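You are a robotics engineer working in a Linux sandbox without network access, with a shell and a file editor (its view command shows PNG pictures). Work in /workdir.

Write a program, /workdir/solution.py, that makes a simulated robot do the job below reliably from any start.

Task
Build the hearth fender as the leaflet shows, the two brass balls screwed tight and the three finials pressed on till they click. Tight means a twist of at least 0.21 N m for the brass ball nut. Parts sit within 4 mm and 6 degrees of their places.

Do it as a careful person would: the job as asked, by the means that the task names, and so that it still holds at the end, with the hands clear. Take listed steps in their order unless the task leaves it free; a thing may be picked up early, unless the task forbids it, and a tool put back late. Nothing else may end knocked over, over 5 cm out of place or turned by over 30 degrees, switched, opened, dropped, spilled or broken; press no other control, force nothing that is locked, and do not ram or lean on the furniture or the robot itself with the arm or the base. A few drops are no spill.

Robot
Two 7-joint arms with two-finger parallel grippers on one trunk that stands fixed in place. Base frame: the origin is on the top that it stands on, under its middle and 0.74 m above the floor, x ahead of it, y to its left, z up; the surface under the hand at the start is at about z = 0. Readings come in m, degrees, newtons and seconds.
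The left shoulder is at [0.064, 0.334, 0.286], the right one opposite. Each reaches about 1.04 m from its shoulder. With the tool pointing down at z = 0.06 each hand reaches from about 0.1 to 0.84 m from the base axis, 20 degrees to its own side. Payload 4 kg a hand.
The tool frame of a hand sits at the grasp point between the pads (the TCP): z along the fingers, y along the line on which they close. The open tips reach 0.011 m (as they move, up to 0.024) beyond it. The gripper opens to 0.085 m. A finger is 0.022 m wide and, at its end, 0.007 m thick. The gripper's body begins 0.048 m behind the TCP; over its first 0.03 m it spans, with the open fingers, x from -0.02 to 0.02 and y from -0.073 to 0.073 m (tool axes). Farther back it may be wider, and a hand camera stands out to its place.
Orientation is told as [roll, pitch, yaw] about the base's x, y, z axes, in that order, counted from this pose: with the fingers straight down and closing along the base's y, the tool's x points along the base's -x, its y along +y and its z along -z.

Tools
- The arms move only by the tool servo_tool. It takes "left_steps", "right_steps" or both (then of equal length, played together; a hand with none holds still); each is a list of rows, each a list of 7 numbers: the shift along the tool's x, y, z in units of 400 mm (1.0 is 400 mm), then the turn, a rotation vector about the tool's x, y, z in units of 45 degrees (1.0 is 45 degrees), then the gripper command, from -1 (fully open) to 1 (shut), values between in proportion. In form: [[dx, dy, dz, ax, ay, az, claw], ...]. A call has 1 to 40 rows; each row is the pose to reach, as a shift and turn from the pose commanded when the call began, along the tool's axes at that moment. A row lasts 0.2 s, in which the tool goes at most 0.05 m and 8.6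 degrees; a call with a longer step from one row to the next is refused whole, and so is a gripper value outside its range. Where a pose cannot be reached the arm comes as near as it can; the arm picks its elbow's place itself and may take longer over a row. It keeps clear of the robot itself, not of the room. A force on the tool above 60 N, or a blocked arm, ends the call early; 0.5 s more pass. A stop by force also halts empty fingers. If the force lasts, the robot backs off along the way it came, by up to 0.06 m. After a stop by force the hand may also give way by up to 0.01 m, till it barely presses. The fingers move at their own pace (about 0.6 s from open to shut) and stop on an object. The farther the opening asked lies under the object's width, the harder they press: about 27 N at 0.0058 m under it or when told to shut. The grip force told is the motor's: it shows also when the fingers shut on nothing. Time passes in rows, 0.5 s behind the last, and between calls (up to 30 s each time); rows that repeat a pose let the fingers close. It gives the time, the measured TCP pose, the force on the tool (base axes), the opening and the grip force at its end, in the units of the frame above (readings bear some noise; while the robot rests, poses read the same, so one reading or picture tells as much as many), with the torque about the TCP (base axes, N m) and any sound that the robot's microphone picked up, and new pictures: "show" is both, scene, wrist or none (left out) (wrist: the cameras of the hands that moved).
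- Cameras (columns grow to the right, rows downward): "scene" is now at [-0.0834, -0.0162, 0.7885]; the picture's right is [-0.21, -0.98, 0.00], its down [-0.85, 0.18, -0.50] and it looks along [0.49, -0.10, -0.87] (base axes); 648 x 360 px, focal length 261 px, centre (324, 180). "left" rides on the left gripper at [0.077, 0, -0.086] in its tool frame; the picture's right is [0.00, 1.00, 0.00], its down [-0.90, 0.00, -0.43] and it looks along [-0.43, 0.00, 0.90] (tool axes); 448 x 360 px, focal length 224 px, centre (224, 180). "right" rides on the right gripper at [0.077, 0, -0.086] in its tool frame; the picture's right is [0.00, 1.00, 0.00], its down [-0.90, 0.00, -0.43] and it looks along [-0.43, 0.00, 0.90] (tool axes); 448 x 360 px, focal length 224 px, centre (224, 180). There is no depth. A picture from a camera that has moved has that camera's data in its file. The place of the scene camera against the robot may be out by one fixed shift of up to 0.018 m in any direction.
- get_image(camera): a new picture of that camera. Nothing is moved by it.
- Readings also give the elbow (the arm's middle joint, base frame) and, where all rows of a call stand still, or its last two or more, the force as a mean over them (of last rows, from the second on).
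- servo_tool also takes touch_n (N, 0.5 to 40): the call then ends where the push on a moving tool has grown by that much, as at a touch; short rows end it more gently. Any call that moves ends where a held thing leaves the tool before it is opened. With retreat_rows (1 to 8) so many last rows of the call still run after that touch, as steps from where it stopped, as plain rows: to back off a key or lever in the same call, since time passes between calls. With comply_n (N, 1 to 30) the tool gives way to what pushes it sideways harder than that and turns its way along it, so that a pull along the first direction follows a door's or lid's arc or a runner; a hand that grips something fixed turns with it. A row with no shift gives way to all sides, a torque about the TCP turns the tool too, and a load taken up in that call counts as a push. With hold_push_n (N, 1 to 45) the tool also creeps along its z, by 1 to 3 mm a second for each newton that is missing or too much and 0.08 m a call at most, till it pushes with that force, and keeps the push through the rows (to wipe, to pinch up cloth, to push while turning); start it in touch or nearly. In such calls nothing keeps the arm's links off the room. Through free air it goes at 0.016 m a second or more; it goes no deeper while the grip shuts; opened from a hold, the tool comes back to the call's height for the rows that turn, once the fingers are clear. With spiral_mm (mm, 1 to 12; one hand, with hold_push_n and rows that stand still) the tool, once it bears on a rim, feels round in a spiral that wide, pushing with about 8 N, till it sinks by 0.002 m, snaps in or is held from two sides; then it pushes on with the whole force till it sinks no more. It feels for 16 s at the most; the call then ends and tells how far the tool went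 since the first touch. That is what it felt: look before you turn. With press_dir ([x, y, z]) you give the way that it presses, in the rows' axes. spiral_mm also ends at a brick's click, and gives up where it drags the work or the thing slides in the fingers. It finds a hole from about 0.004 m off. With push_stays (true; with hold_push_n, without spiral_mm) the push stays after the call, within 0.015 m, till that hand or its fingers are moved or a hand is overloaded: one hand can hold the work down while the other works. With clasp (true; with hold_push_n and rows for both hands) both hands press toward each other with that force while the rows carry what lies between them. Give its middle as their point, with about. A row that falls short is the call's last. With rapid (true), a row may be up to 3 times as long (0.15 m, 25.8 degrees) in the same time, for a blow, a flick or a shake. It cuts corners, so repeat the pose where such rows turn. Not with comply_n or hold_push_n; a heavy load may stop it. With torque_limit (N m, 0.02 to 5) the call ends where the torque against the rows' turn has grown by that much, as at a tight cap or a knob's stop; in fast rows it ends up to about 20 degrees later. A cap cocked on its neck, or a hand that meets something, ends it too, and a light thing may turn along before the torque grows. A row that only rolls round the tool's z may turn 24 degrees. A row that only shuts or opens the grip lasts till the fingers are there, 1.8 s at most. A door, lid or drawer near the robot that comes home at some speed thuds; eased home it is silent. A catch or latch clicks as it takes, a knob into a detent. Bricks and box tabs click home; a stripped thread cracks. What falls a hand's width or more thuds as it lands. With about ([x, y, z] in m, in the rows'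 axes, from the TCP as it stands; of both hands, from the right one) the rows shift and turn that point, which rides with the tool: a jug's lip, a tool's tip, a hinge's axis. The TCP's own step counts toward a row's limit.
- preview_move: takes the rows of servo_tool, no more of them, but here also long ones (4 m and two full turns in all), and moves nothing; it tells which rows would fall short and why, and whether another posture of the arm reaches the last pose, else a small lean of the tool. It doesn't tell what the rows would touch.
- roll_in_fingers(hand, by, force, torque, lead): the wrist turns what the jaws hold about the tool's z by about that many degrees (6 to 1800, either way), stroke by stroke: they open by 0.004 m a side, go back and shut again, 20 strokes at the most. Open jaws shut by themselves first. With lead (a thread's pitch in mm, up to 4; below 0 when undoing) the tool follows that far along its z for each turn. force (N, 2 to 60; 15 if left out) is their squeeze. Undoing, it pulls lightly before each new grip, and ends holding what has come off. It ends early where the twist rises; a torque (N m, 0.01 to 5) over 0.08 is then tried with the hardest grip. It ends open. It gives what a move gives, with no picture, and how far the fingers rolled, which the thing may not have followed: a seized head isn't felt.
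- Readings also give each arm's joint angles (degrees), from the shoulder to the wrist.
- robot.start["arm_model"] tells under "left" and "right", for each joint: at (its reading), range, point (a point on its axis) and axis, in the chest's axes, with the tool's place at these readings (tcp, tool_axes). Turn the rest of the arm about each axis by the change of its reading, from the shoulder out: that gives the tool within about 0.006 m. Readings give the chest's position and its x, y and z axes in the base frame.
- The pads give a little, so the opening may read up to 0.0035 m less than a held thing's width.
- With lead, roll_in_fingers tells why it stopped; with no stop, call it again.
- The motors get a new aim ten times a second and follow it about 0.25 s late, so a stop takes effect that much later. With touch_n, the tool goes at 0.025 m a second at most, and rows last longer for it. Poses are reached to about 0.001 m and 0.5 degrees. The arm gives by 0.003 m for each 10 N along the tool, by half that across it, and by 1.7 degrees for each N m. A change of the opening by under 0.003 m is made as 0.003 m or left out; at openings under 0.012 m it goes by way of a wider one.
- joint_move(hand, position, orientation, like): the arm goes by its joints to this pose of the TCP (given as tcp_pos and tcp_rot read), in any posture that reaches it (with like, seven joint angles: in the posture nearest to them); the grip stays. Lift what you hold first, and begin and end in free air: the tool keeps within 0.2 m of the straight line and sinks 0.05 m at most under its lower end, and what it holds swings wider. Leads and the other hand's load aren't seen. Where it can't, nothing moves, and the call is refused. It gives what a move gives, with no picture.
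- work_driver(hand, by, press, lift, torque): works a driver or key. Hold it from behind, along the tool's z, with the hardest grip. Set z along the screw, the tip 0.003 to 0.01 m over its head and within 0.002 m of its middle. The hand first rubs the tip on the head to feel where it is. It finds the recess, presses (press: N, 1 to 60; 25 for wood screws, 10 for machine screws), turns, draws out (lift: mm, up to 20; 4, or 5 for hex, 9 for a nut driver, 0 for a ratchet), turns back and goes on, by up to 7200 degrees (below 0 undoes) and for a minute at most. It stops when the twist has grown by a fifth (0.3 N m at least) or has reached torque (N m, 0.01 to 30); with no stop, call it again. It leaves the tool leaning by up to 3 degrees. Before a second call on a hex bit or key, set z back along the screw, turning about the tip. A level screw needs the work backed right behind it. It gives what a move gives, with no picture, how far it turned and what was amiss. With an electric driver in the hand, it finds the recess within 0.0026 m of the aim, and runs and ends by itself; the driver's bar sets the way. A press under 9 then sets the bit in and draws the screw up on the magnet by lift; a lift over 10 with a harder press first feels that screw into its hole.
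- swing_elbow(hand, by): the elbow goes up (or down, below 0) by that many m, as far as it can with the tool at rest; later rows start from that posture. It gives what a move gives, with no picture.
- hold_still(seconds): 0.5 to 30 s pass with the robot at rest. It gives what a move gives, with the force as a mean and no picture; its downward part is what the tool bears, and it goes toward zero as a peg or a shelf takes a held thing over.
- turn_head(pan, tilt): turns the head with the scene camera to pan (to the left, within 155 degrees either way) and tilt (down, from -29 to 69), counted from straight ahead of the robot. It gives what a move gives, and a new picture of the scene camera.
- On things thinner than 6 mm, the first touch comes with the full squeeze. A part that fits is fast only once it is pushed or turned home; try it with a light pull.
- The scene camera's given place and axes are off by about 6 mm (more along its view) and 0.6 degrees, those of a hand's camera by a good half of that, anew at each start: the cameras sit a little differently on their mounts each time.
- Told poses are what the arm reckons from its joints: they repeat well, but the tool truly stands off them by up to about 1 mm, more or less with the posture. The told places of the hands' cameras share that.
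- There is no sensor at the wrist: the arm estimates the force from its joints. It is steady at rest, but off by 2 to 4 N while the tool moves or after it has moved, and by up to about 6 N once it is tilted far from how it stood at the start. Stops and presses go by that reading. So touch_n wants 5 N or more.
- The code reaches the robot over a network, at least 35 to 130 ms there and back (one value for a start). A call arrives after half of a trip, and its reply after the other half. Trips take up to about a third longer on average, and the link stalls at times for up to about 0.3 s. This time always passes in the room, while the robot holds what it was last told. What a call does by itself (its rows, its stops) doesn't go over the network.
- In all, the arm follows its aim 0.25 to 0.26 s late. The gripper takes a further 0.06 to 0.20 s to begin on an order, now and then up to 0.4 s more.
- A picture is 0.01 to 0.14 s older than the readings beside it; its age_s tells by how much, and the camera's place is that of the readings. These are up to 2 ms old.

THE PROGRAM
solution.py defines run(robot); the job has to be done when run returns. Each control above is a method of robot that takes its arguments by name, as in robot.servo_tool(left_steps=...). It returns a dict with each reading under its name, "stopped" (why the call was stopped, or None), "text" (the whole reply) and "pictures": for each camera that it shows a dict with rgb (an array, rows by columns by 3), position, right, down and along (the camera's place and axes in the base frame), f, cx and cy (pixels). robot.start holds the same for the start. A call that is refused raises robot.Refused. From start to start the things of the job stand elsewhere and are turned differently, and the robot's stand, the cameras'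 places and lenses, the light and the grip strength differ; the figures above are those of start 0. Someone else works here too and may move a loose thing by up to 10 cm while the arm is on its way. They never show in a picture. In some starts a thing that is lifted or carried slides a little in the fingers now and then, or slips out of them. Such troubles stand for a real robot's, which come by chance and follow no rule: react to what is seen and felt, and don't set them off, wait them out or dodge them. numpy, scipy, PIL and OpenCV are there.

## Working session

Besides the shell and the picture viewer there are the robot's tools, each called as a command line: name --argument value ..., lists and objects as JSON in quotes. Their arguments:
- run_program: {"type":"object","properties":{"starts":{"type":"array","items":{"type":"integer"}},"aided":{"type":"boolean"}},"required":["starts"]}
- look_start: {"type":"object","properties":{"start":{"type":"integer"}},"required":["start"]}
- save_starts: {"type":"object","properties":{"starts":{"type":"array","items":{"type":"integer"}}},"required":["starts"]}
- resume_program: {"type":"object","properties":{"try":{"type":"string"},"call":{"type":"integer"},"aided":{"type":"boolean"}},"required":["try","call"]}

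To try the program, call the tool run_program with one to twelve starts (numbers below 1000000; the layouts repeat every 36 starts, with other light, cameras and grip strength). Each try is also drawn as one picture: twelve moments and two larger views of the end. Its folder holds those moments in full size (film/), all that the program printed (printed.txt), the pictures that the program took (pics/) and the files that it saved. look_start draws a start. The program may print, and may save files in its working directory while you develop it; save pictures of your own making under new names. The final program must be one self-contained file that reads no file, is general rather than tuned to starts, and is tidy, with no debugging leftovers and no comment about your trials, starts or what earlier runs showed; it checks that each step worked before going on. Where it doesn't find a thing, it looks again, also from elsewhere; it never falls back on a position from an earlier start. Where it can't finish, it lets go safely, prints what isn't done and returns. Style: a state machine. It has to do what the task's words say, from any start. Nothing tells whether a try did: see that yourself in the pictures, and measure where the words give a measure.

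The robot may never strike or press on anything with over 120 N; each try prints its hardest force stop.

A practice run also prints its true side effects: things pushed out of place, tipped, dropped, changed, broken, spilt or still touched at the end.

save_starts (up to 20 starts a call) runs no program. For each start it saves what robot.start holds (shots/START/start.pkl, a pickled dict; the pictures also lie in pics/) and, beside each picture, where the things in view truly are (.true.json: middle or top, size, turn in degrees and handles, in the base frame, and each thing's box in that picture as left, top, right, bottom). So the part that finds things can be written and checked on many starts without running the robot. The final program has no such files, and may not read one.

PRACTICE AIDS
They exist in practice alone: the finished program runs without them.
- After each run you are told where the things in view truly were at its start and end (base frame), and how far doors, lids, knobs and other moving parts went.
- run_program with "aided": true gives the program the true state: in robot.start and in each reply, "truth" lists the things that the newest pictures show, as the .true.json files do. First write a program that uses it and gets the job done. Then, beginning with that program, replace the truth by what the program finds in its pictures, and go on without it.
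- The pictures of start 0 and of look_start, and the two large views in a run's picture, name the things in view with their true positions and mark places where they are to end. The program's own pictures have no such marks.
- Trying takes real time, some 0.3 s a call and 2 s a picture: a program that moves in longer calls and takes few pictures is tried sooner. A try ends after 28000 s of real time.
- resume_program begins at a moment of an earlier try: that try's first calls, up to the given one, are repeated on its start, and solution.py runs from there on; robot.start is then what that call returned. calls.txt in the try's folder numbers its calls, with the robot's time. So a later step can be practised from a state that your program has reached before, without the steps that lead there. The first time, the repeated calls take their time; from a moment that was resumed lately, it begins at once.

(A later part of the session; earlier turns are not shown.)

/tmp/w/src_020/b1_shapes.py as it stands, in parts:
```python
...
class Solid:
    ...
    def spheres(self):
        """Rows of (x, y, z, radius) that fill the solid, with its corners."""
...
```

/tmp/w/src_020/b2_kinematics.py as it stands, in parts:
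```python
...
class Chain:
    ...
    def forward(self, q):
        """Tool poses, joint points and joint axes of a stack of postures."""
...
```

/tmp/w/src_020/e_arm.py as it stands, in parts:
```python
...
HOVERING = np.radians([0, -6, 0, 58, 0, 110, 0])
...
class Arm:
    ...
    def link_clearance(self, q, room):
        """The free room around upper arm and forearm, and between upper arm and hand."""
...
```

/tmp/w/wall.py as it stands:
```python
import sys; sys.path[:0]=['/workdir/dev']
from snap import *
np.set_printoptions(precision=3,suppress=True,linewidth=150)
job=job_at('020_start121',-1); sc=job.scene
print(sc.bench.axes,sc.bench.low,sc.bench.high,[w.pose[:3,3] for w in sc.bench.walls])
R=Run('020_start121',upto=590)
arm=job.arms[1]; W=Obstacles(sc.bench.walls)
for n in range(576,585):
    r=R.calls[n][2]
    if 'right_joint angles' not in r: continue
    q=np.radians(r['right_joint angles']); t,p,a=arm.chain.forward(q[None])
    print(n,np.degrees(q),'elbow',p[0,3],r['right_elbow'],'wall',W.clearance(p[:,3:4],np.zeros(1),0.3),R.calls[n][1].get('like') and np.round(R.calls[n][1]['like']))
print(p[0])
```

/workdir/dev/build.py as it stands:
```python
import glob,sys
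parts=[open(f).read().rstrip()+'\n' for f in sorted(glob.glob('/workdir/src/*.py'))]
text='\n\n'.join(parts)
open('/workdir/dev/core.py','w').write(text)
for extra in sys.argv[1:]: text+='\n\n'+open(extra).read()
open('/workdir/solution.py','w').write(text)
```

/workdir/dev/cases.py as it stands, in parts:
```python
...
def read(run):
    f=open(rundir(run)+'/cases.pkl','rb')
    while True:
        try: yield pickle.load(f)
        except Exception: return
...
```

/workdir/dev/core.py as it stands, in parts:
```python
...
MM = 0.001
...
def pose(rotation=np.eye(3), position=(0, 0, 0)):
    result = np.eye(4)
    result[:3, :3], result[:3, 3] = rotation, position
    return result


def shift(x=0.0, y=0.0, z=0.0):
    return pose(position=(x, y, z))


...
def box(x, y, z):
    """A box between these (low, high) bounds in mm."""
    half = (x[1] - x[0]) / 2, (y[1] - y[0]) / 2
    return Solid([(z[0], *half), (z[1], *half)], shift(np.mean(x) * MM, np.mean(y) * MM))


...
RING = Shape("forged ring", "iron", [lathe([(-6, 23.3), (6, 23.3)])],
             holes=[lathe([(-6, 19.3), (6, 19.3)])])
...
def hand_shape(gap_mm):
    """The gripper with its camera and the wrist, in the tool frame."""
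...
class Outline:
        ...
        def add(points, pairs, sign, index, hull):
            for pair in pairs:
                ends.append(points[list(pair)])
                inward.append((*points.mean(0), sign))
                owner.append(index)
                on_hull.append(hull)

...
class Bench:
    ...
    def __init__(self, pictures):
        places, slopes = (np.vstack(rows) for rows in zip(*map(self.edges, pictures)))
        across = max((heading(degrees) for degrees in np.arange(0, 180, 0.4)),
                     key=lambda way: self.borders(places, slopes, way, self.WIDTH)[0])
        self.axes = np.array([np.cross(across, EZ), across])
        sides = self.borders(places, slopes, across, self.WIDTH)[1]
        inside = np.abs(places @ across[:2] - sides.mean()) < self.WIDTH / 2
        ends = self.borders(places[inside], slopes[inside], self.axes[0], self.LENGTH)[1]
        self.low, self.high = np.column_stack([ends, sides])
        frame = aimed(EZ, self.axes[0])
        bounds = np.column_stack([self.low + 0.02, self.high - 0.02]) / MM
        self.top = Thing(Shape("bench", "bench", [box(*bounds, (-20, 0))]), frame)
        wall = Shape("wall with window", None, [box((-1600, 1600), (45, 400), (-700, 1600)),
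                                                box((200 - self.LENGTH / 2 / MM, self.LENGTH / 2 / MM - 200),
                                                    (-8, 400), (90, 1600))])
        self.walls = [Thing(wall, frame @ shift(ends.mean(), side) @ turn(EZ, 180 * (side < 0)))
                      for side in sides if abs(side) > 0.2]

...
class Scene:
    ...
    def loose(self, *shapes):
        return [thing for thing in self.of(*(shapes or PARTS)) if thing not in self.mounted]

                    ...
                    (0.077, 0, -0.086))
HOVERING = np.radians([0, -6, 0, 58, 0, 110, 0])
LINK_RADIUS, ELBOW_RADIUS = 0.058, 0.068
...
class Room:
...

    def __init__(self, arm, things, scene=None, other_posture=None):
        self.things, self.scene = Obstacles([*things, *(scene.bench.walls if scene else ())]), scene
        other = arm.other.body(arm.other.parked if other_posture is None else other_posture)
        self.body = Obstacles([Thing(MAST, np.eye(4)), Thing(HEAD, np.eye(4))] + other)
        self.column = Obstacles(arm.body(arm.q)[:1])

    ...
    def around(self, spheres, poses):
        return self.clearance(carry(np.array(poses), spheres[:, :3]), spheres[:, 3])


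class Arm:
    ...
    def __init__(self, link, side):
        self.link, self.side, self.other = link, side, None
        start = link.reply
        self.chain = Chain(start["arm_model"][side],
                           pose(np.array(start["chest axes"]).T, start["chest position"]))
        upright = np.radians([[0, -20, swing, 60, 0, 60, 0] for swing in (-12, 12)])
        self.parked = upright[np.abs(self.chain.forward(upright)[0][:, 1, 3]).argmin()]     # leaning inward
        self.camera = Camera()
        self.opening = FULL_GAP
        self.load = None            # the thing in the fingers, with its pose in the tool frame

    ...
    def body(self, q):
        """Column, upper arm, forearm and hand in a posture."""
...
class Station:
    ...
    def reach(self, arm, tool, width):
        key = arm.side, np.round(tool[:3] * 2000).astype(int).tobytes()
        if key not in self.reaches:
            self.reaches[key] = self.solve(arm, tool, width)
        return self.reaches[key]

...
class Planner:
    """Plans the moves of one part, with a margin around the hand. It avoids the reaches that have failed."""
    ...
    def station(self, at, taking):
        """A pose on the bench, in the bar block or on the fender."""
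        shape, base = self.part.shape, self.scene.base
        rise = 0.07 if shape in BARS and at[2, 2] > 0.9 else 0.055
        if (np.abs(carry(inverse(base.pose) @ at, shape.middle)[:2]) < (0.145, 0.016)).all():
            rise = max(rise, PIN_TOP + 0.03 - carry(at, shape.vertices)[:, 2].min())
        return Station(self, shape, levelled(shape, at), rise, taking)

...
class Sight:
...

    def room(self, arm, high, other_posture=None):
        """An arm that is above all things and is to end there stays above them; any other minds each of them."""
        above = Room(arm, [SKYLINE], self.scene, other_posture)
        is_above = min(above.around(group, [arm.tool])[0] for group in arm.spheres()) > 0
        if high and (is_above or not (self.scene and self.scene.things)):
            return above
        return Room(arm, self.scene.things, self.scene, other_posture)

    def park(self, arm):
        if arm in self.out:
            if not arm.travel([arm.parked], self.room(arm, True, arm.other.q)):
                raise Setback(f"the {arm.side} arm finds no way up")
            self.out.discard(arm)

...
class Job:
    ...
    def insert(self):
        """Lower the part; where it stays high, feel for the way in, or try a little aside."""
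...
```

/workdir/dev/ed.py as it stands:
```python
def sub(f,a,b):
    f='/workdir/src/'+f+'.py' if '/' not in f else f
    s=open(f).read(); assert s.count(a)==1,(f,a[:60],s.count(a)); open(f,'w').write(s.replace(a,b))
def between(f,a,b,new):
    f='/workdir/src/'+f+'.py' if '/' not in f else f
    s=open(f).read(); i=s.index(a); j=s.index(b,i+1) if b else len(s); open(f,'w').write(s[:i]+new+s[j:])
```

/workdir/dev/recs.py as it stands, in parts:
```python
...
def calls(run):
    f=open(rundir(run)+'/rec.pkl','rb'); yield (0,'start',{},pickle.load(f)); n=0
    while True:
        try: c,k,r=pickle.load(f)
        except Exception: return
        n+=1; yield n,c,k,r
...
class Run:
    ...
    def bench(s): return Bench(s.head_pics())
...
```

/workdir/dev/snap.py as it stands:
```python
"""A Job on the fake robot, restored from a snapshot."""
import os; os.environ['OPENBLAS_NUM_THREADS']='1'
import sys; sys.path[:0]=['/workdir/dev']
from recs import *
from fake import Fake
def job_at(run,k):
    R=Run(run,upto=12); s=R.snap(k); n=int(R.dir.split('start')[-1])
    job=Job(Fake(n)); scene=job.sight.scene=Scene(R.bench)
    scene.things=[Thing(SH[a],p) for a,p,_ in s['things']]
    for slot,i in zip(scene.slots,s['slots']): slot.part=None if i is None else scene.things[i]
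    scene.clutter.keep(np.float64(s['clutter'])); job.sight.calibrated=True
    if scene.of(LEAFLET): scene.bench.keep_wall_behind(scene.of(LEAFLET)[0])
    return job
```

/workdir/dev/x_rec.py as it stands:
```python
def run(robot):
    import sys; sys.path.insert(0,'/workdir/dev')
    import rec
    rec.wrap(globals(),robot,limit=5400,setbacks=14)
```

```bash
cd /workdir && python3 - <<'EOF'
s=open('/tmp/w/wall.py').read()
s=s.replace("R=Run('020_start121',upto=590)","C={n:(c,k,r) for n,c,k,r in calls('020_start121') if 570<n<590}").replace("R.calls","C")
open('/tmp/w/wall.py','w').write(s)
EOF
python3 /tmp/w/wall.py; grep -o "leant on.*N\|blocked.*)" runs/0[12]*/log.txt | head
```

```text
[[ 1. -0.  0.]
 [ 0.  1.  0.]] [-0.08  -0.408] [1.992 0.416] [array([ 0.956, -0.408,  0.   ])]
577 [20.5 38.9 -0.5 33.  -5.5 82.  16. ] elbow [ 0.309 -0.242  0.613] [0.3099, -0.2419, 0.6129] wall [0.158] [21. 39.  0. 32. -6. 83. 16.]
578 [26.1 24.6 -2.1 40.1 -3.  92.2 15.8] elbow [ 0.22  -0.258  0.668] [0.2192, -0.258, 0.669] wall [0.142] [27. 24.  0. 41. -4. 92. 16.]
579 [ 30.4   9.1  -4.9  49.5  -0.5 100.4  15.7] elbow [ 0.12  -0.301  0.701] [0.1202, -0.301, 0.701] wall [0.099] [ 33.   9.  -1.  49.  -2. 101.  16.]
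580 [ 40.   -6.2   0.   58.3  -0.1 109.7  16.1] elbow [ 0.029 -0.363  0.704] [0.029, -0.363, 0.704] wall [0.09] [ 40.  -6.   0.  58.   0. 110.  16.]
581 [29.4 -9.6 -3.5 58.7 -0.1 97.2 12.3] elbow [ 0.001 -0.369  0.701] [0.001, -0.3691, 0.7011] wall [0.084] [ 30. -10.  -3.  59.  -0.  97.  12.]
582 [ 27.4 -10.3  -3.7  58.5   1.   92.6   9.7] elbow [-0.005 -0.369  0.7  ] [-0.0049, -0.37, 0.7001] wall [0.084] [ 20. -13.  -6.  59.  -0.  85.   8.]
583 [36.8  6.9 -3.3 74.   7.  86.5 23.3] elbow [ 0.103 -0.304  0.703] [0.1041, -0.304, 0.704] wall [0.097] [38.  7. -2. 74.  7. 87. 24.]
584 [47.7 24.1 -1.4 89.9 12.9 80.3 37.4] elbow [ 0.18  -0.207  0.67 ] [0.1789, -0.207, 0.6699] wall [0.193] [49. 24.  0. 90. 12. 80. 38.]
[[ 0.06  -0.33   0.157]
 [ 0.064 -0.334  0.286]
 [ 0.127 -0.274  0.478]
 [ 0.18  -0.207  0.67 ]
 [ 0.299 -0.058  0.585]
 [ 0.362  0.015  0.542]
 [ 0.363 -0.038  0.383]]
runs/015_start12/log.txt:blocked (hand on something outside)
runs/015_start12/log.txt:blocked (hand on something outside)
runs/015_start12/log.txt:blocked (hand on something outside)
runs/015_start12/log.txt:blocked (hand on something outside)
runs/015_start12/log.txt:blocked (hand on something outside)
runs/015_start12/log.txt:blocked (hand on something outside)
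runs/015_start12/log.txt:leant on something, up to 44 N / hardest press of base, trunk or arm so far: 36 N / stops so far: 8, the hardest at 65 N
runs/015_start12/log.txt:blocked (hand on something outside)
runs/015_start12/log.txt:blocked (hand on something outside)
runs/015_start12/log.txt:leant on something, up to 85 N / hardest press of base, trunk or arm so far: 79 N / stops so far: 9, the hardest at 65 N
```

```bash
cd /workdir && python3 - <<'EOF'
import sys; sys.path.insert(0,'dev')
from ed import *
sub('c3_search','box((-1600, 1600), (45, 400), (-700, 1600))','box((-1600, 1600), (15, 400), (-700, 1600))')
EOF
python3 dev/build.py dev/x_rec.py; cat > /tmp/w/mast.py <<'EOF'
import sys; sys.path[:0]=['/workdir/dev']
from snap import *
import core,collections,time
np.set_printoptions(precision=3,suppress=True,linewidth=150)
job=job_at('020_start121',-1); sc=job.scene
for a in job.arms: job.sight.park(a)
for t in sc.loose(): print(t.shape.name,t.middle,t.pose[:3,2])
part=sc.loose(RING)[0]
pts=sc.clutter.points; print('clutter near',(np.linalg.norm(pts-part.middle,axis=1)<0.08).sum())
for rm in (0.02,0.012,0.006):
  core.ROBOT_MARGIN=rm
  for margin in (3*MM,-2.5*MM):
    p=Planner(sc,job.arms,part,[],margin); st=p.station(part.pose,True); C=collections.Counter(); seen=set()
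    for cost,hold,grip in st.grips:
        tool=st.pose@grip
        for arm in job.arms:
            room=p.rooms[arm]
            up=[shift(z=z)@tool for z in (0,0.012,0.028,0.05)]
            if room.around(hand_shape(round(hold.width/MM)).spheres,up).min()<=margin: C['hand',round(hold.width/MM)]+=1; continue
            r=st.reach(arm,tool,hold.width)
            C['ok' if r else 'arm/open',round(hold.width/MM),arm.side]+=1
            if r and (arm.side,hold.width) not in seen: seen.add((arm.side,hold.width)); print('   ',arm.side,hold.width,cost,r.cost,tool[:3,2],r.opening)
    print(rm,margin,dict(C))
EOF
python3 /tmp/w/mast.py; grep -h "fall short" runs/0[12]*/log.txt | sed 's/#[0-9]* //; s/[0-9.]*//g' | cut -c1-170 | sort | uniq -c | sort -rn | head
```

```text
Traceback (most recent call last):
  File "/tmp/w/mast.py", line 6, in <module>
    for a in job.arms: job.sight.park(a)
                       ~~~~~~~~~~~~~~^^^
  File "/workdir/dev/core.py", line 1951, in park
    raise Setback(f"the {arm.side} arm finds no way up")
core.Setback: the right arm finds no way up
```

```bash
cd /workdir && cat > /tmp/w/pk.py <<'EOF'
import sys; sys.path[:0]=['/workdir/dev']
from snap import *
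np.set_printoptions(precision=3,suppress=True,linewidth=150)
for run in sys.argv[1:]:
  job=job_at(run,0); sc=job.scene; print(run,sc.bench.axes[1],sc.bench.low,sc.bench.high)
  arm=job.arms[1]; room=job.sight.room(arm,True,arm.other.q)
  for q in (arm.q,arm.parked,HOVERING):
    t,p,a=arm.chain.forward(q[None]); print('  ',np.degrees(q).round(),p[0,3],p[0,5],t[0,:3,3],arm.link_clearance(q[None],room),room.around(arm.spheres()[0],t))
EOF
python3 /tmp/w/pk.py 020_start121 020_start131 020_start141 020_start116 017_start86 009_start19
```

```text
020_start121 [0. 1. 0.] [-0.08  -0.408] [1.992 0.416]
   [  1.  20. -38.  82.  12.  82. 141.] [ 0.2   -0.334  0.682] [ 0.44  -0.134  0.64 ] [ 0.439 -0.134  0.331] [-0.002] [0.04]
   [  0. -20. -12.  60.   0.  60.   0.] [-0.085 -0.335  0.681] [ 0.11  -0.272  0.919] [ 0.409 -0.216  0.863] [0.02] [0.04]
   [  0.  -6.   0.  58.   0. 110.   0.] [ 0.016 -0.335  0.704] [ 0.264 -0.329  0.898] [ 0.359 -0.329  0.603] [0.01] [-0.004]
020_start131 [-0.007  1.     0.   ] [-0.072 -0.416] [2.    0.424]
   [ 29.  13. -13.  86.   3.  82. 138.] [ 0.143 -0.29   0.696] [ 0.369 -0.075  0.652] [ 0.368 -0.075  0.343] [0.038] [0.04]
   [  0. -20. -12.  60.   0.  60.   0.] [-0.085 -0.335  0.681] [ 0.11  -0.272  0.919] [ 0.409 -0.216  0.863] [0.028] [0.04]
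   [  0.  -6.   0.  58.   0. 110.   0.] [ 0.016 -0.335  0.704] [ 0.264 -0.329  0.898] [ 0.359 -0.329  0.604] [0.017] [0.001]
020_start141 [-0.007  1.     0.   ] [-0.064 -0.416] [2.008 0.408]
   [ 29.  13. -15.  82.   3.  86. 137.] [ 0.146 -0.29   0.696] [ 0.37  -0.071  0.673] [ 0.371 -0.07   0.363] [0.04] [0.04]
   [  0. -20. -12.  60.   0.  60.   0.] [-0.085 -0.336  0.681] [ 0.11  -0.273  0.919] [ 0.409 -0.216  0.863] [0.028] [0.04]
   [  0.  -6.   0.  58.   0. 110.   0.] [ 0.016 -0.335  0.704] [ 0.264 -0.329  0.898] [ 0.359 -0.329  0.604] [0.017] [0.002]
020_start116 [0.014 1.    0.   ] [-0.064 -0.408] [2.008 0.416]
   [  1.  21. -39.  85.  13.  78. 140.] [ 0.21  -0.335  0.679] [ 0.441 -0.132  0.616] [ 0.441 -0.131  0.307] [-0.] [0.031]
   [  0. -20. -12.  60.   0.  60.   0.] [-0.085 -0.336  0.681] [ 0.11  -0.272  0.919] [ 0.409 -0.217  0.863] [0.018] [0.04]
   [  0.  -6.   0.  58.   0. 110.   0.] [ 0.016 -0.335  0.704] [ 0.264 -0.329  0.898] [ 0.36  -0.329  0.603] [0.012] [0.001]
017_start86 [0. 1. 0.] [-0.08  -0.416] [1.992 0.424]
   [  1.  21. -37.  90.  13.  73. 141.] [ 0.209 -0.335  0.679] [ 0.439 -0.139  0.589] [ 0.439 -0.14   0.28 ] [0.005] [0.004]
   [  0. -20. -12.  60.   0.  60.   0.] [-0.085 -0.336  0.681] [ 0.11  -0.273  0.919] [ 0.409 -0.217  0.863] [0.027] [0.04]
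   [  0.  -6.   0.  58.   0. 110.   0.] [ 0.016 -0.335  0.704] [ 0.264 -0.329  0.898] [ 0.359 -0.329  0.603] [0.018] [0.004]Traceback (most recent call last):
  File "/tmp/w/pk.py", line 5, in <module>
    job=job_at(run,0); sc=job.scene; print(run,sc.bench.axes[1],sc.bench.low,sc.bench.high)
  File "/workdir/dev/snap.py", line 7, in job_at
    R=Run(run,upto=12); s=R.snap(k); n=int(R.dir.split('start')[-1])
  File "/workdir/dev/recs.py", line 22, in __init__
    for n,c,k,r in calls(run):
                   ~~~~~^^^^^
  File "/workdir/dev/recs.py", line 6, in calls
    f=open(rundir(run)+'/rec.pkl','rb'); yield (0,'start',{},pickle.load(f)); n=0
FileNotFoundError: [Errno 2] No such file or directory: '/workdir/runs/009_start19/rec.pkl'
```

```bash
cd /workdir && python3 - <<'EOF'
import sys; sys.path[:0]=['/workdir/dev']
from snap import *
np.set_printoptions(precision=3,suppress=True,linewidth=150)
job=job_at('020_start121',0)
for arm in job.arms:
  for q in ([0,-20,12,60,0,60,0],[0,-20,-12,60,0,60,0],[-20,-20,14,60,0,60,0],[20,-20,-14,60,0,60,0],[20,-20,14,60,0,60,0],[-20,-20,-14,60,0,60,0],[-20,-20,-24,60,0,60,0]):
    t,p,a=arm.chain.forward(np.radians([q])); print(arm.side,q,p[0,3],p[0,5],t[0,:3,3])
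EOF
```

```text
left [0, -20, 12, 60, 0, 60, 0] [-0.083  0.336  0.682] [0.115 0.386 0.921] [0.415 0.441 0.865]
left [0, -20, -12, 60, 0, 60, 0] [-0.085  0.336  0.681] [0.11  0.273 0.919] [0.409 0.217 0.863]
left [-20, -20, 14, 60, 0, 60, 0] [-0.076  0.287  0.682] [0.088 0.41  0.92 ] [0.346 0.572 0.864]
left [20, -20, -14, 60, 0, 60, 0] [-0.075  0.385  0.681] [0.082 0.251 0.918] [0.339 0.088 0.862]
left [20, -20, 14, 60, 0, 60, 0] [-0.072  0.384  0.682] [0.133 0.373 0.92 ] [0.434 0.332 0.864]
left [-20, -20, -14, 60, 0, 60, 0] [-0.078  0.286  0.681] [0.128 0.284 0.918] [0.429 0.324 0.862]
left [-20, -20, -24, 60, 0, 60, 0] [-0.079  0.286  0.68 ] [0.127 0.237 0.912] [0.431 0.231 0.85 ]
right [0, -20, 12, 60, 0, 60, 0] [-0.083 -0.335  0.682] [ 0.115 -0.386  0.921] [ 0.414 -0.441  0.865]
right [0, -20, -12, 60, 0, 60, 0] [-0.085 -0.335  0.681] [ 0.11  -0.272  0.919] [ 0.409 -0.216  0.863]
right [-20, -20, 14, 60, 0, 60, 0] [-0.076 -0.286  0.682] [ 0.088 -0.409  0.92 ] [ 0.345 -0.572  0.864]
right [20, -20, -14, 60, 0, 60, 0] [-0.075 -0.385  0.681] [ 0.082 -0.251  0.918] [ 0.339 -0.088  0.862]
right [20, -20, 14, 60, 0, 60, 0] [-0.072 -0.384  0.682] [ 0.133 -0.373  0.92 ] [ 0.434 -0.332  0.864]
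right [-20, -20, -14, 60, 0, 60, 0] [-0.078 -0.285  0.681] [ 0.128 -0.284  0.918] [ 0.429 -0.324  0.862]
right [-20, -20, -24, 60, 0, 60, 0] [-0.079 -0.285  0.68 ] [ 0.127 -0.236  0.912] [ 0.43  -0.231  0.85 ]
```

```bash
cd /workdir && python3 - <<'EOF'
import sys; sys.path.insert(0,'dev')
from ed import *
sub('c3_search','box((-1600, 1600), (15, 400), (-700, 1600))','box((-1600, 1600), (22, 400), (-700, 1600))')
sub('e_arm','''        upright = np.radians([[0, -20, swing, 60, 0, 60, 0] for swing in (-12, 12)])
        self.parked = upright[np.abs(self.chain.forward(upright)[0][:, 1, 3]).argmin()]     # leaning inward
''','')
sub('e_arm','HOVERING = np.radians([0, -6, 0, 58, 0, 110, 0])','HOVERING, PARKED = np.radians([[0, -6, 0, 58, 0, 110, 0], [-20, -20, -22, 60, 0, 60, 0]])')
sub('e_arm','other_posture=None):','other_posture=PARKED):')
sub('e_arm','arm.other.body(arm.other.parked if other_posture is None else other_posture)','arm.other.body(other_posture)')
sub('g_sight','def room(self, arm, high, other_posture=None):','def room(self, arm, high, other_posture=PARKED):')
sub('g_sight','[arm.parked]','[PARKED]')
EOF
grep -n "parked" src/*.py dev/*.py /tmp/w/*.py | grep -v "core.py" | cut -c1-140; sed -i 's/arm.parked/PARKED/' /tmp/w/pk.py; python3 dev/build.py dev/x_rec.py;  python3 /tmp/w/mast.py
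```

```text
src/e_arm.py:12:    """What a moving arm has to keep clear of; the other arm counts as parked unless its posture is given."""
src/g_sight.py:29:        """Move one arm, with the other one parked. Tells whether there was a way."""
/tmp/w/kb8.py:6:print(np.degrees(Rr.q),Rr.tool[:3,3],np.degrees(Rr.parked))
/tmp/w/kb8.py:8:for q in (Rr.q,Rr.parked,HOVERING):
/tmp/w/kb8.py:15:prof(Rr,Rr.q,Rr.parked,room)
/tmp/w/kb8.py:16:job.link.robot.put('right',Rr.parked); job.link.reply=job.link.robot.state; job.sight.out.clear()
/tmp/w/pk.py:7:  for q in (arm.q,arm.parked,HOVERING):
/tmp/w/rt.py:9:    for a in job.arms: put(a,a.parked)
/tmp/w/rt.py:15:        pairs=[(arm.parked,g) for g in G]+[(g,arm.parked) for g in G[::2]]+list(zip(G,G[1:])); n=0
/tmp/w/rt.py:20:        put(arm,arm.parked); print(run,arm.side,n,len(pairs))Traceback (most recent call last):
  File "/tmp/w/mast.py", line 6, in <module>
    for a in job.arms: job.sight.park(a)
                       ~~~~~~~~~~~~~~^^^
  File "/workdir/dev/core.py", line 1949, in park
    raise Setback(f"the {arm.side} arm finds no way up")
core.Setback: the right arm finds no way up
```

```bash
cd /workdir && ls && wc -l src/*.py && cat src/f_plans.py
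```

```text
dev
pics
runs
shots
solution.py
src
start0
    96 src/a_geometry.py
   220 src/b1_shapes.py
    94 src/b2_kinematics.py
   140 src/c1_pictures.py
   228 src/c2_fitting.py
   423 src/c3_search.py
   153 src/d_scene.py
   249 src/e_arm.py
   303 src/f_plans.py
   263 src/g_sight.py
   455 src/h_job.py
  2624 total
# ----------------------------------------------------------------------------- plans

APPROACH, TIP_ROOM = 0.07, 1.5 * MM
FROM_ABOVE = pose(TOOL_DOWN)
BALANCE = 92 * MM       # a bar's centre of mass, over its foot


@functools.cache
def twins(shape):
    """The turns that leave a part looking the same."""
    if shape in RAILS:
        turns = [np.eye(4), turn(EZ, 180)]
        return np.array(turns + [t @ shift(z=RAIL_THICKNESS) @ turn(EX, 180) for t in turns if shape is BRASS])
    turns = [turn(EZ, a) for a in range(0, 360, 90 if shape in BARS else 15)]
    return np.array(turns + [t @ turn(EX, 180) for t in turns if shape is RING])


def levelled(shape, at):
    """The pose of a lying part, rolled about its axis till its y axis is level."""
    if shape in RAILS or abs(at[2, 2]) > 0.97:
        return at
    return aimed(at[:3, 2], -EZ, at[:3, 3])


class Hold:
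    """A way to hold a part: the point between the pads with the tool's axes, and how deep it lies in the fingers."""

    def __init__(self, frame, width, depth, cost, lever=0.0):
        self.frame, self.width, self.depth, self.cost, self.lever = frame, width * MM, depth * MM, cost, lever
        self.tool = frame @ shift(z=self.depth - tip_reach(self.width))

    def clears(self, shape):
        """Whether only the pads touch the part."""
        hand = Obstacles([Thing(hand_shape(round(self.width / MM) + 3), self.tool)])
        return hand.clearance(shape.spheres[None, :, :3], shape.spheres[:, 3])[0] > 0


@functools.cache
def holds(shape):
    def leaning(x, z, *leans):
        return [(shift(x * MM, 0, z * MM) @ turn(EY, lean) @ FROM_ABOVE, abs(lean))
                for lean in sorted({*leans, *(-np.array(leans))})]

    some = 0, 15, 25, 35, 45, 55, 65
    if shape in BARS:
        spots = [(160, 19, 0), (166, 12, 0.2), (140, 14, 0.3), (90 if shape is POST else 115, 11, 0.5), (42, 11, 2)]
        ways = [Hold(frame, 12, depth, cost, abs(z * MM - BALANCE))
                for z, depth, cost in spots for frame, _ in leaning(0, z, *some, 75, 90, 110)]
    elif shape in RAILS:
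        ways = [Hold(frame, 26 if shape is CHANNEL else 24, 6, abs(x) / 30 + lean / 20)
                for x in (0, 15, -15, 30, -30) for frame, lean in leaning(x, 7, *some[:4])]
    elif shape is RING:
        ways = [Hold(turn(EX, 90) @ shift(z=RING_RADIUS) @ FROM_ABOVE, 12, depth, cost)
                for depth, cost in ((24, 0), (14, 0.4))]
        ways += [Hold(frame, 47, 8, 1) for frame, _ in leaning(0, 3, *some, 75, 90)]
    else:
        height, width = (BALL_MIDDLE, 31) if shape is NUT else (BUD_BELLY, 24)
        ways = [Hold(frame, width, 10, 0) for frame, _ in leaning(0, height / MM, *some, 75, 90, 115, 135)]
    return [hold for hold in ways if hold.clears(shape)]


def awkwardness(tools):
    """The cost of leaning a tool, and of tilting the line on which its fingers close."""
    lean, tilt = angle(tools[..., :3, 2], -EZ), np.abs(tools[..., 2, 1])
    return np.where((lean < 93) & (tilt < 0.75), (lean / 48) ** 2 + 5 * tilt, np.inf)


def off_the_bench(tool, width):
    """The tool, raised in the plane between its fingers where their tips would meet the bench."""
    side, up = width / 2 + 14 * MM, EZ - tool[2, 1] * tool[:3, 1]
    corners = list(itertools.product((-11 * MM, 11 * MM), (-side, side), [tip_reach(width)]))
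    return shift(*up / up[2] * max(0.0, TIP_ROOM - carry(tool, corners)[:, 2].min())) @ tool


class Reach:
    """The straight stretches of an arm from free air to a part and back, with the fingers' opening."""

    def __init__(self, arm, poses, postures, opening, cost):
        self.arm, self.poses, self.postures, self.opening, self.cost = arm, poses, postures, opening, cost


class Station:
    """A pose of a part, from which it is lifted by rise or to which it is lowered."""

    def __init__(self, planner, shape, at, rise, taking):
        self.planner, self.shape, self.pose, self.rise, self.taking = planner, shape, at, rise, taking
        self.reaches = {}

    def grips(self):
        """The ways to take the part here, the easiest first: (cost, hold, tool in the part's frame)."""
        found, lying = [], np.hypot(*self.pose[:2, 2])
        for hold in (h for h in holds(self.shape) if h.lever * lying < 0.052):
            tools = self.pose @ twins(self.shape) @ hold.tool
            for tool, cost in zip(tools, awkwardness(tools)):
                if cost < 4:
                    raised = off_the_bench(tool, hold.width)
                    bite = hold.depth + (raised - tool)[:3, 3] @ tool[:3, 2]
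                    if bite > 2.5 * MM and raised[2, 3] - tool[2, 3] < 8 * MM:
                        cost += hold.cost + 40 * hold.lever * lying + max(0, 1 - bite / (5 * MM))
                        found.append((cost, hold, inverse(self.pose) @ raised))
        return sorted(found, key=lambda grip: grip[0])

    def reach(self, arm, tool, width):
        key = arm.side, np.round(tool[:3] * 2000).astype(int).tobytes()
        if key not in self.reaches:
            self.reaches[key] = self.solve(arm, tool, width)
        return self.reaches[key]

    def solve(self, arm, tool, width):
        poses = [tool @ shift(z=-APPROACH), tool, shift(z=self.rise) @ tool][::1 if self.taking else -1]
        if not all(arm.chain.spans(p) for p in poses) or self.planner.shuns(arm, tool):
            return None
        room, need = self.planner.rooms[arm], self.planner.margin
        upward = [shift(z=z) @ tool for z in (0, 0.012, 0.028, *np.arange(0.05, self.rise, 0.03))]
        backward = [tool @ shift(z=-back) for back in (0, 0.012, 0.028, 0.048, APPROACH)]
        shut = room.around(hand_shape(round(width / MM)).spheres, upward).min()
        openings = []
        for k, play in enumerate(((24, 14, 8) if self.taking else (16, 8)) if shut > need else ()):
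            free = min(shut, room.around(hand_shape(round(width / MM) + play).spheres, backward).min())
            if free > need:
                openings.append((0.3 * k + max(0, 1 - free / (8 * MM)), width + play * MM))
        if not openings:
            return None
        way = poses[:1] + [p for a, b in zip(poses, poses[1:]) for p in line(a, b, 0.08)]
        postures, strain = arm.postures_along(way, room)
        if not len(postures):
            return None
        cost, opening = min(openings)
        return Reach(arm, poses, postures, opening, cost + strain)

    def can_take(self):
        return any(self.reach(arm, self.pose @ grip, hold.width)
                   for _, hold, grip in self.grips for arm in self.planner.arms)

    def leaving(self, arm, grip, width, limit=np.inf):
        """The best reach that leaves the part here, held with this tool pose in its frame: (cost, reach, twin)."""
        tools, best = self.pose @ twins(self.shape) @ grip, None
        costs = awkwardness(tools)
        for k in np.argsort(costs):
            if not costs[k] < limit:
                break
            reach = self.reach(arm, tools[k], width)
            if reach and costs[k] + reach.cost < limit:
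                best = costs[k] + reach.cost, reach, twins(self.shape)[k]
                limit = best[0] - 0.1
        return best


class Move:
    """A part's way from where it lies to a goal, which is a slot of the fender or a place to regrip it."""

    def __init__(self, part, hold, grip, pick, start, goal, slot, cost):
        self.part, self.hold, self.grip, self.pick, self.arm = part, hold, grip, pick, pick.arm
        self.start, self.goal, self.slot, self.cost, self.tries = start, goal, slot, cost, 0

    @property
    def is_held(self):
        return -5 * MM < self.arm.gap - self.hold.width < 6 * MM

    @property
    def entry(self):
        """So high over its goal the part meets what it goes into or onto."""
        in_rack = self.part.shape in BARS and self.goal[2, 2] > 0.9
        return self.slot.entry if self.slot else (RACK_TOP - RACK_FLOOR) * in_rack


class Planner:
    """Plans the moves of one part, with a margin around the hand. It avoids the reaches that have failed."""

    def __init__(self, scene, arms, part, failed, margin=3 * MM):
        self.scene, self.arms, self.part, self.failed, self.margin = scene, arms, part, failed, margin
        self.others = scene.without(part)
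        self.rooms = {arm: Room(arm, self.others, scene) for arm in arms}

    def shuns(self, arm, tool):
        return any(other is arm and np.less(apart(tool, at), (0.01, 8)).all() for other, at in self.failed)

    def station(self, at, taking):
        """A pose on the bench, in the bar block or on the fender."""
        shape, base = self.part.shape, self.scene.base
        rise = 0.07 if shape in BARS and at[2, 2] > 0.9 else 0.055
        if (np.abs(carry(inverse(base.pose) @ at, shape.middle)[:2]) < (0.145, 0.016)).all():
            rise = max(rise, PIN_TOP + 0.03 - carry(at, shape.vertices)[:, 2].min())
        return Station(self, shape, levelled(shape, at), rise, taking)

    def start(self):
        """Where the part is taken. A lying bar with no room over it is taken aslant, and rolls to suit the pads."""
        level = self.station(self.part.pose, True)
        rolls = (0, 15, -15, 25, -25) if level.shape in BARS and level.pose[2, 2] < 0.5 and self.margin < MM else ()
        stations = (Station(self, level.shape, level.pose @ turn(EZ, roll), level.rise, True) for roll in rolls)
        return next(filter(Station.can_take, stations), level)

    def seat(self, slot):
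        return Station(self, slot.shape, self.scene.seat(slot), slot.rise, False)

    @staticmethod
    def suits(slot, hold):
        """Nuts are turned about the tool's axis; rings go between the bars only when held by their faces."""
        if slot.shape is NUT:
            return hold.frame[2, 2] < -0.999
        return slot.shape is not RING or hold.width < 0.02

    def transfer(self, start, end, slot=None, limit=9.0):
        """The best move between two stations."""
        grips = [(cost + awkwardness(end.pose @ twins(end.shape) @ grip).min(), cost, hold, grip)
                 for cost, hold, grip in start.grips if slot is None or self.suits(slot, hold)]
        best = None
        for least, cost, hold, grip in sorted(grips, key=lambda g: g[0]):
            if least + 0.8 > limit:
                break
            for arm in self.arms:
                pick = start.reach(arm, start.pose @ grip, hold.width)
                put = pick and end.leaving(arm, grip, hold.width, limit - cost - pick.cost)
                if put:
                    limit = cost + pick.cost + put[0]
                    best = Move(self.part, hold, grip, pick, start.pose, end.pose, slot, limit)
        return best

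    def free_spots(self):
        """Roomy places on the bench that lie well for both arms, or for one of them."""
        grid = np.stack(np.meshgrid(np.arange(0.1, 0.8, 0.025), np.arange(-0.7, 0.7, 0.025), 0.0), -1).reshape(-1, 3)
        grid = grid[self.scene.bench.contains(grid, 0.08)]
        stalks = grid[:, None] + np.outer((0.015, 0.06, 0.12), EZ)
        free = np.minimum(Obstacles(self.others + [Thing(MAST, np.eye(4))]).clearance(stalks, np.zeros(3), 0.1),
                          self.scene.clutter.clearance(stalks, np.zeros(3), 0.1))
        stretch = [np.abs(np.linalg.norm((grid - arm.chain.shoulder)[:, :2], axis=1) - 0.47) for arm in self.arms]
        costs, spots = [np.where(free > 0.04, s - 2 * free, np.inf) for s in (np.max(stretch, 0), *stretch)], []
        for cost in costs * 4:
            if np.isfinite(cost.min()):
                spots.append(grid[cost.argmin()])
                for other in costs:
                    other[np.linalg.norm(grid - spots[-1], axis=1) < 0.07] = np.inf
        return spots

    def resting_places(self, any_way=False):
        """Groups of poses in which the part can be set down."""
        shape = self.part.shape
        if shape in BARS:
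            holes = [Thing(shape, rack.pose @ shift(x * MM, 0, RACK_FLOOR))
                     for rack in self.scene.of(RACK) for x in RACK_PLACES]
            yield [hole.pose for hole in holes if not blockers(hole, 0.07, self.scene.loose(), self.part)]
        steady = [rest for rest in rests(shape) if (shape not in BARS or rest[2, 2] < 0.5)]
        room = self.rooms[self.arms[0]]
        for spot in self.free_spots():
            poses = [shift(*spot) @ turn(EZ, yaw) @ rest for rest in steady[:2 if shape is FINIAL or any_way else 1]
                     for yaw in range(0, 360, 30 if abs(rest[2, 2]) < 0.9 or shape in RAILS else 360)]
            lifted = [shift(z=0.02) @ at for at in poses]
            yield [at for at, free in zip(poses, room.around(shape.spheres, lifted))
                   if free > 0.015 and self.scene.bench.contains(carry(at, shape.vertices), 0.04).all()]

    def direct(self, slot):
        return self.transfer(self.start, self.seat(slot), slot)

    def by_regrip(self, slot):
        """The first of two moves, between which the part is set down. Without a slot, a move out of the way."""
        seat, best, limit = slot and self.seat(slot), None, 16.0
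        for places in self.resting_places(any_way=not slot) if self.start.can_take() else ():
            for at in (p for p in places if not np.less(apart(p, self.part.pose), (0.03, 20)).all()):
                second = seat and self.transfer(self.station(at, True), seat, slot, min(7.0, limit - 2))
                rest = second.cost if second else 0
                first = (second or not slot) and self.transfer(self.start, self.station(at, False), None, limit - rest)
                if first:
                    best, limit = first, first.cost + rest
            if best:
                break
        return best


def blockers(thing, rise, loose, itself):
    """The loose parts that a thing would meet on its way straight up."""
    way = np.array([shift(z=z) @ thing.pose for z in np.arange(0.01, rise, 0.008)])
    spheres = thing.shape.spheres
    return [other for other in loose if other is not itself
            and Obstacles([other]).clearance(carry(way, spheres[:, :3]), spheres[:, 3]).min() < -3 * MM]


def viewpoints(arm, room, target, distance, taken, steep, across, best_dip):
    """Postures from which the hand's camera sees a point, the best first; they differ from the camera poses taken.

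    With steep, the distance is the camera's height, and it looks straight down or else aslant along across.
    """
    options = []
    for azimuth, dip in itertools.product(range(0, 360, 30), (90, 72, 55, 108, 125) if steep else (80, 60, 45, 110)):
        cos, sin = np.cos(np.radians(dip)), np.sin(np.radians(dip))
        view, down = cos * heading(azimuth) - sin * EZ, sin * heading(azimuth) + cos * EZ
        camera = aimed(view, np.cross(down, view), target - view * distance / (sin if steep else 1)) @ turn(EX, -14)
        tool = camera @ inverse(CAMERA_MOUNT)
        if not arm.chain.spans(tool) or room.around(arm.spheres()[0], [tool])[0] < 0.025:
            continue
        postures, cost = arm.postures_along([tool], room)
        if len(postures):
            cost += 0.4 * np.abs(postures[0] - arm.q).max()
            if steep:
                cost += abs(90 - dip) / 15 if across is None else 12 * max(0, 0.48 - abs(view @ across))
            else:
                cost += abs(dip - best_dip) / 40 + 4 * room.screens(camera[:3, 3], target - 0.03 * view)
            for other in taken:
                cost += 3 * max(0, 1 - angle(view, target - other[:3, 3]) / 45)
                cost += 2 * max(0, 1 - apart(camera, other)[1] / 100)
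            options.append((cost, len(options), postures[0]))
    return [(cost, q) for cost, _, q in sorted(options)]
```

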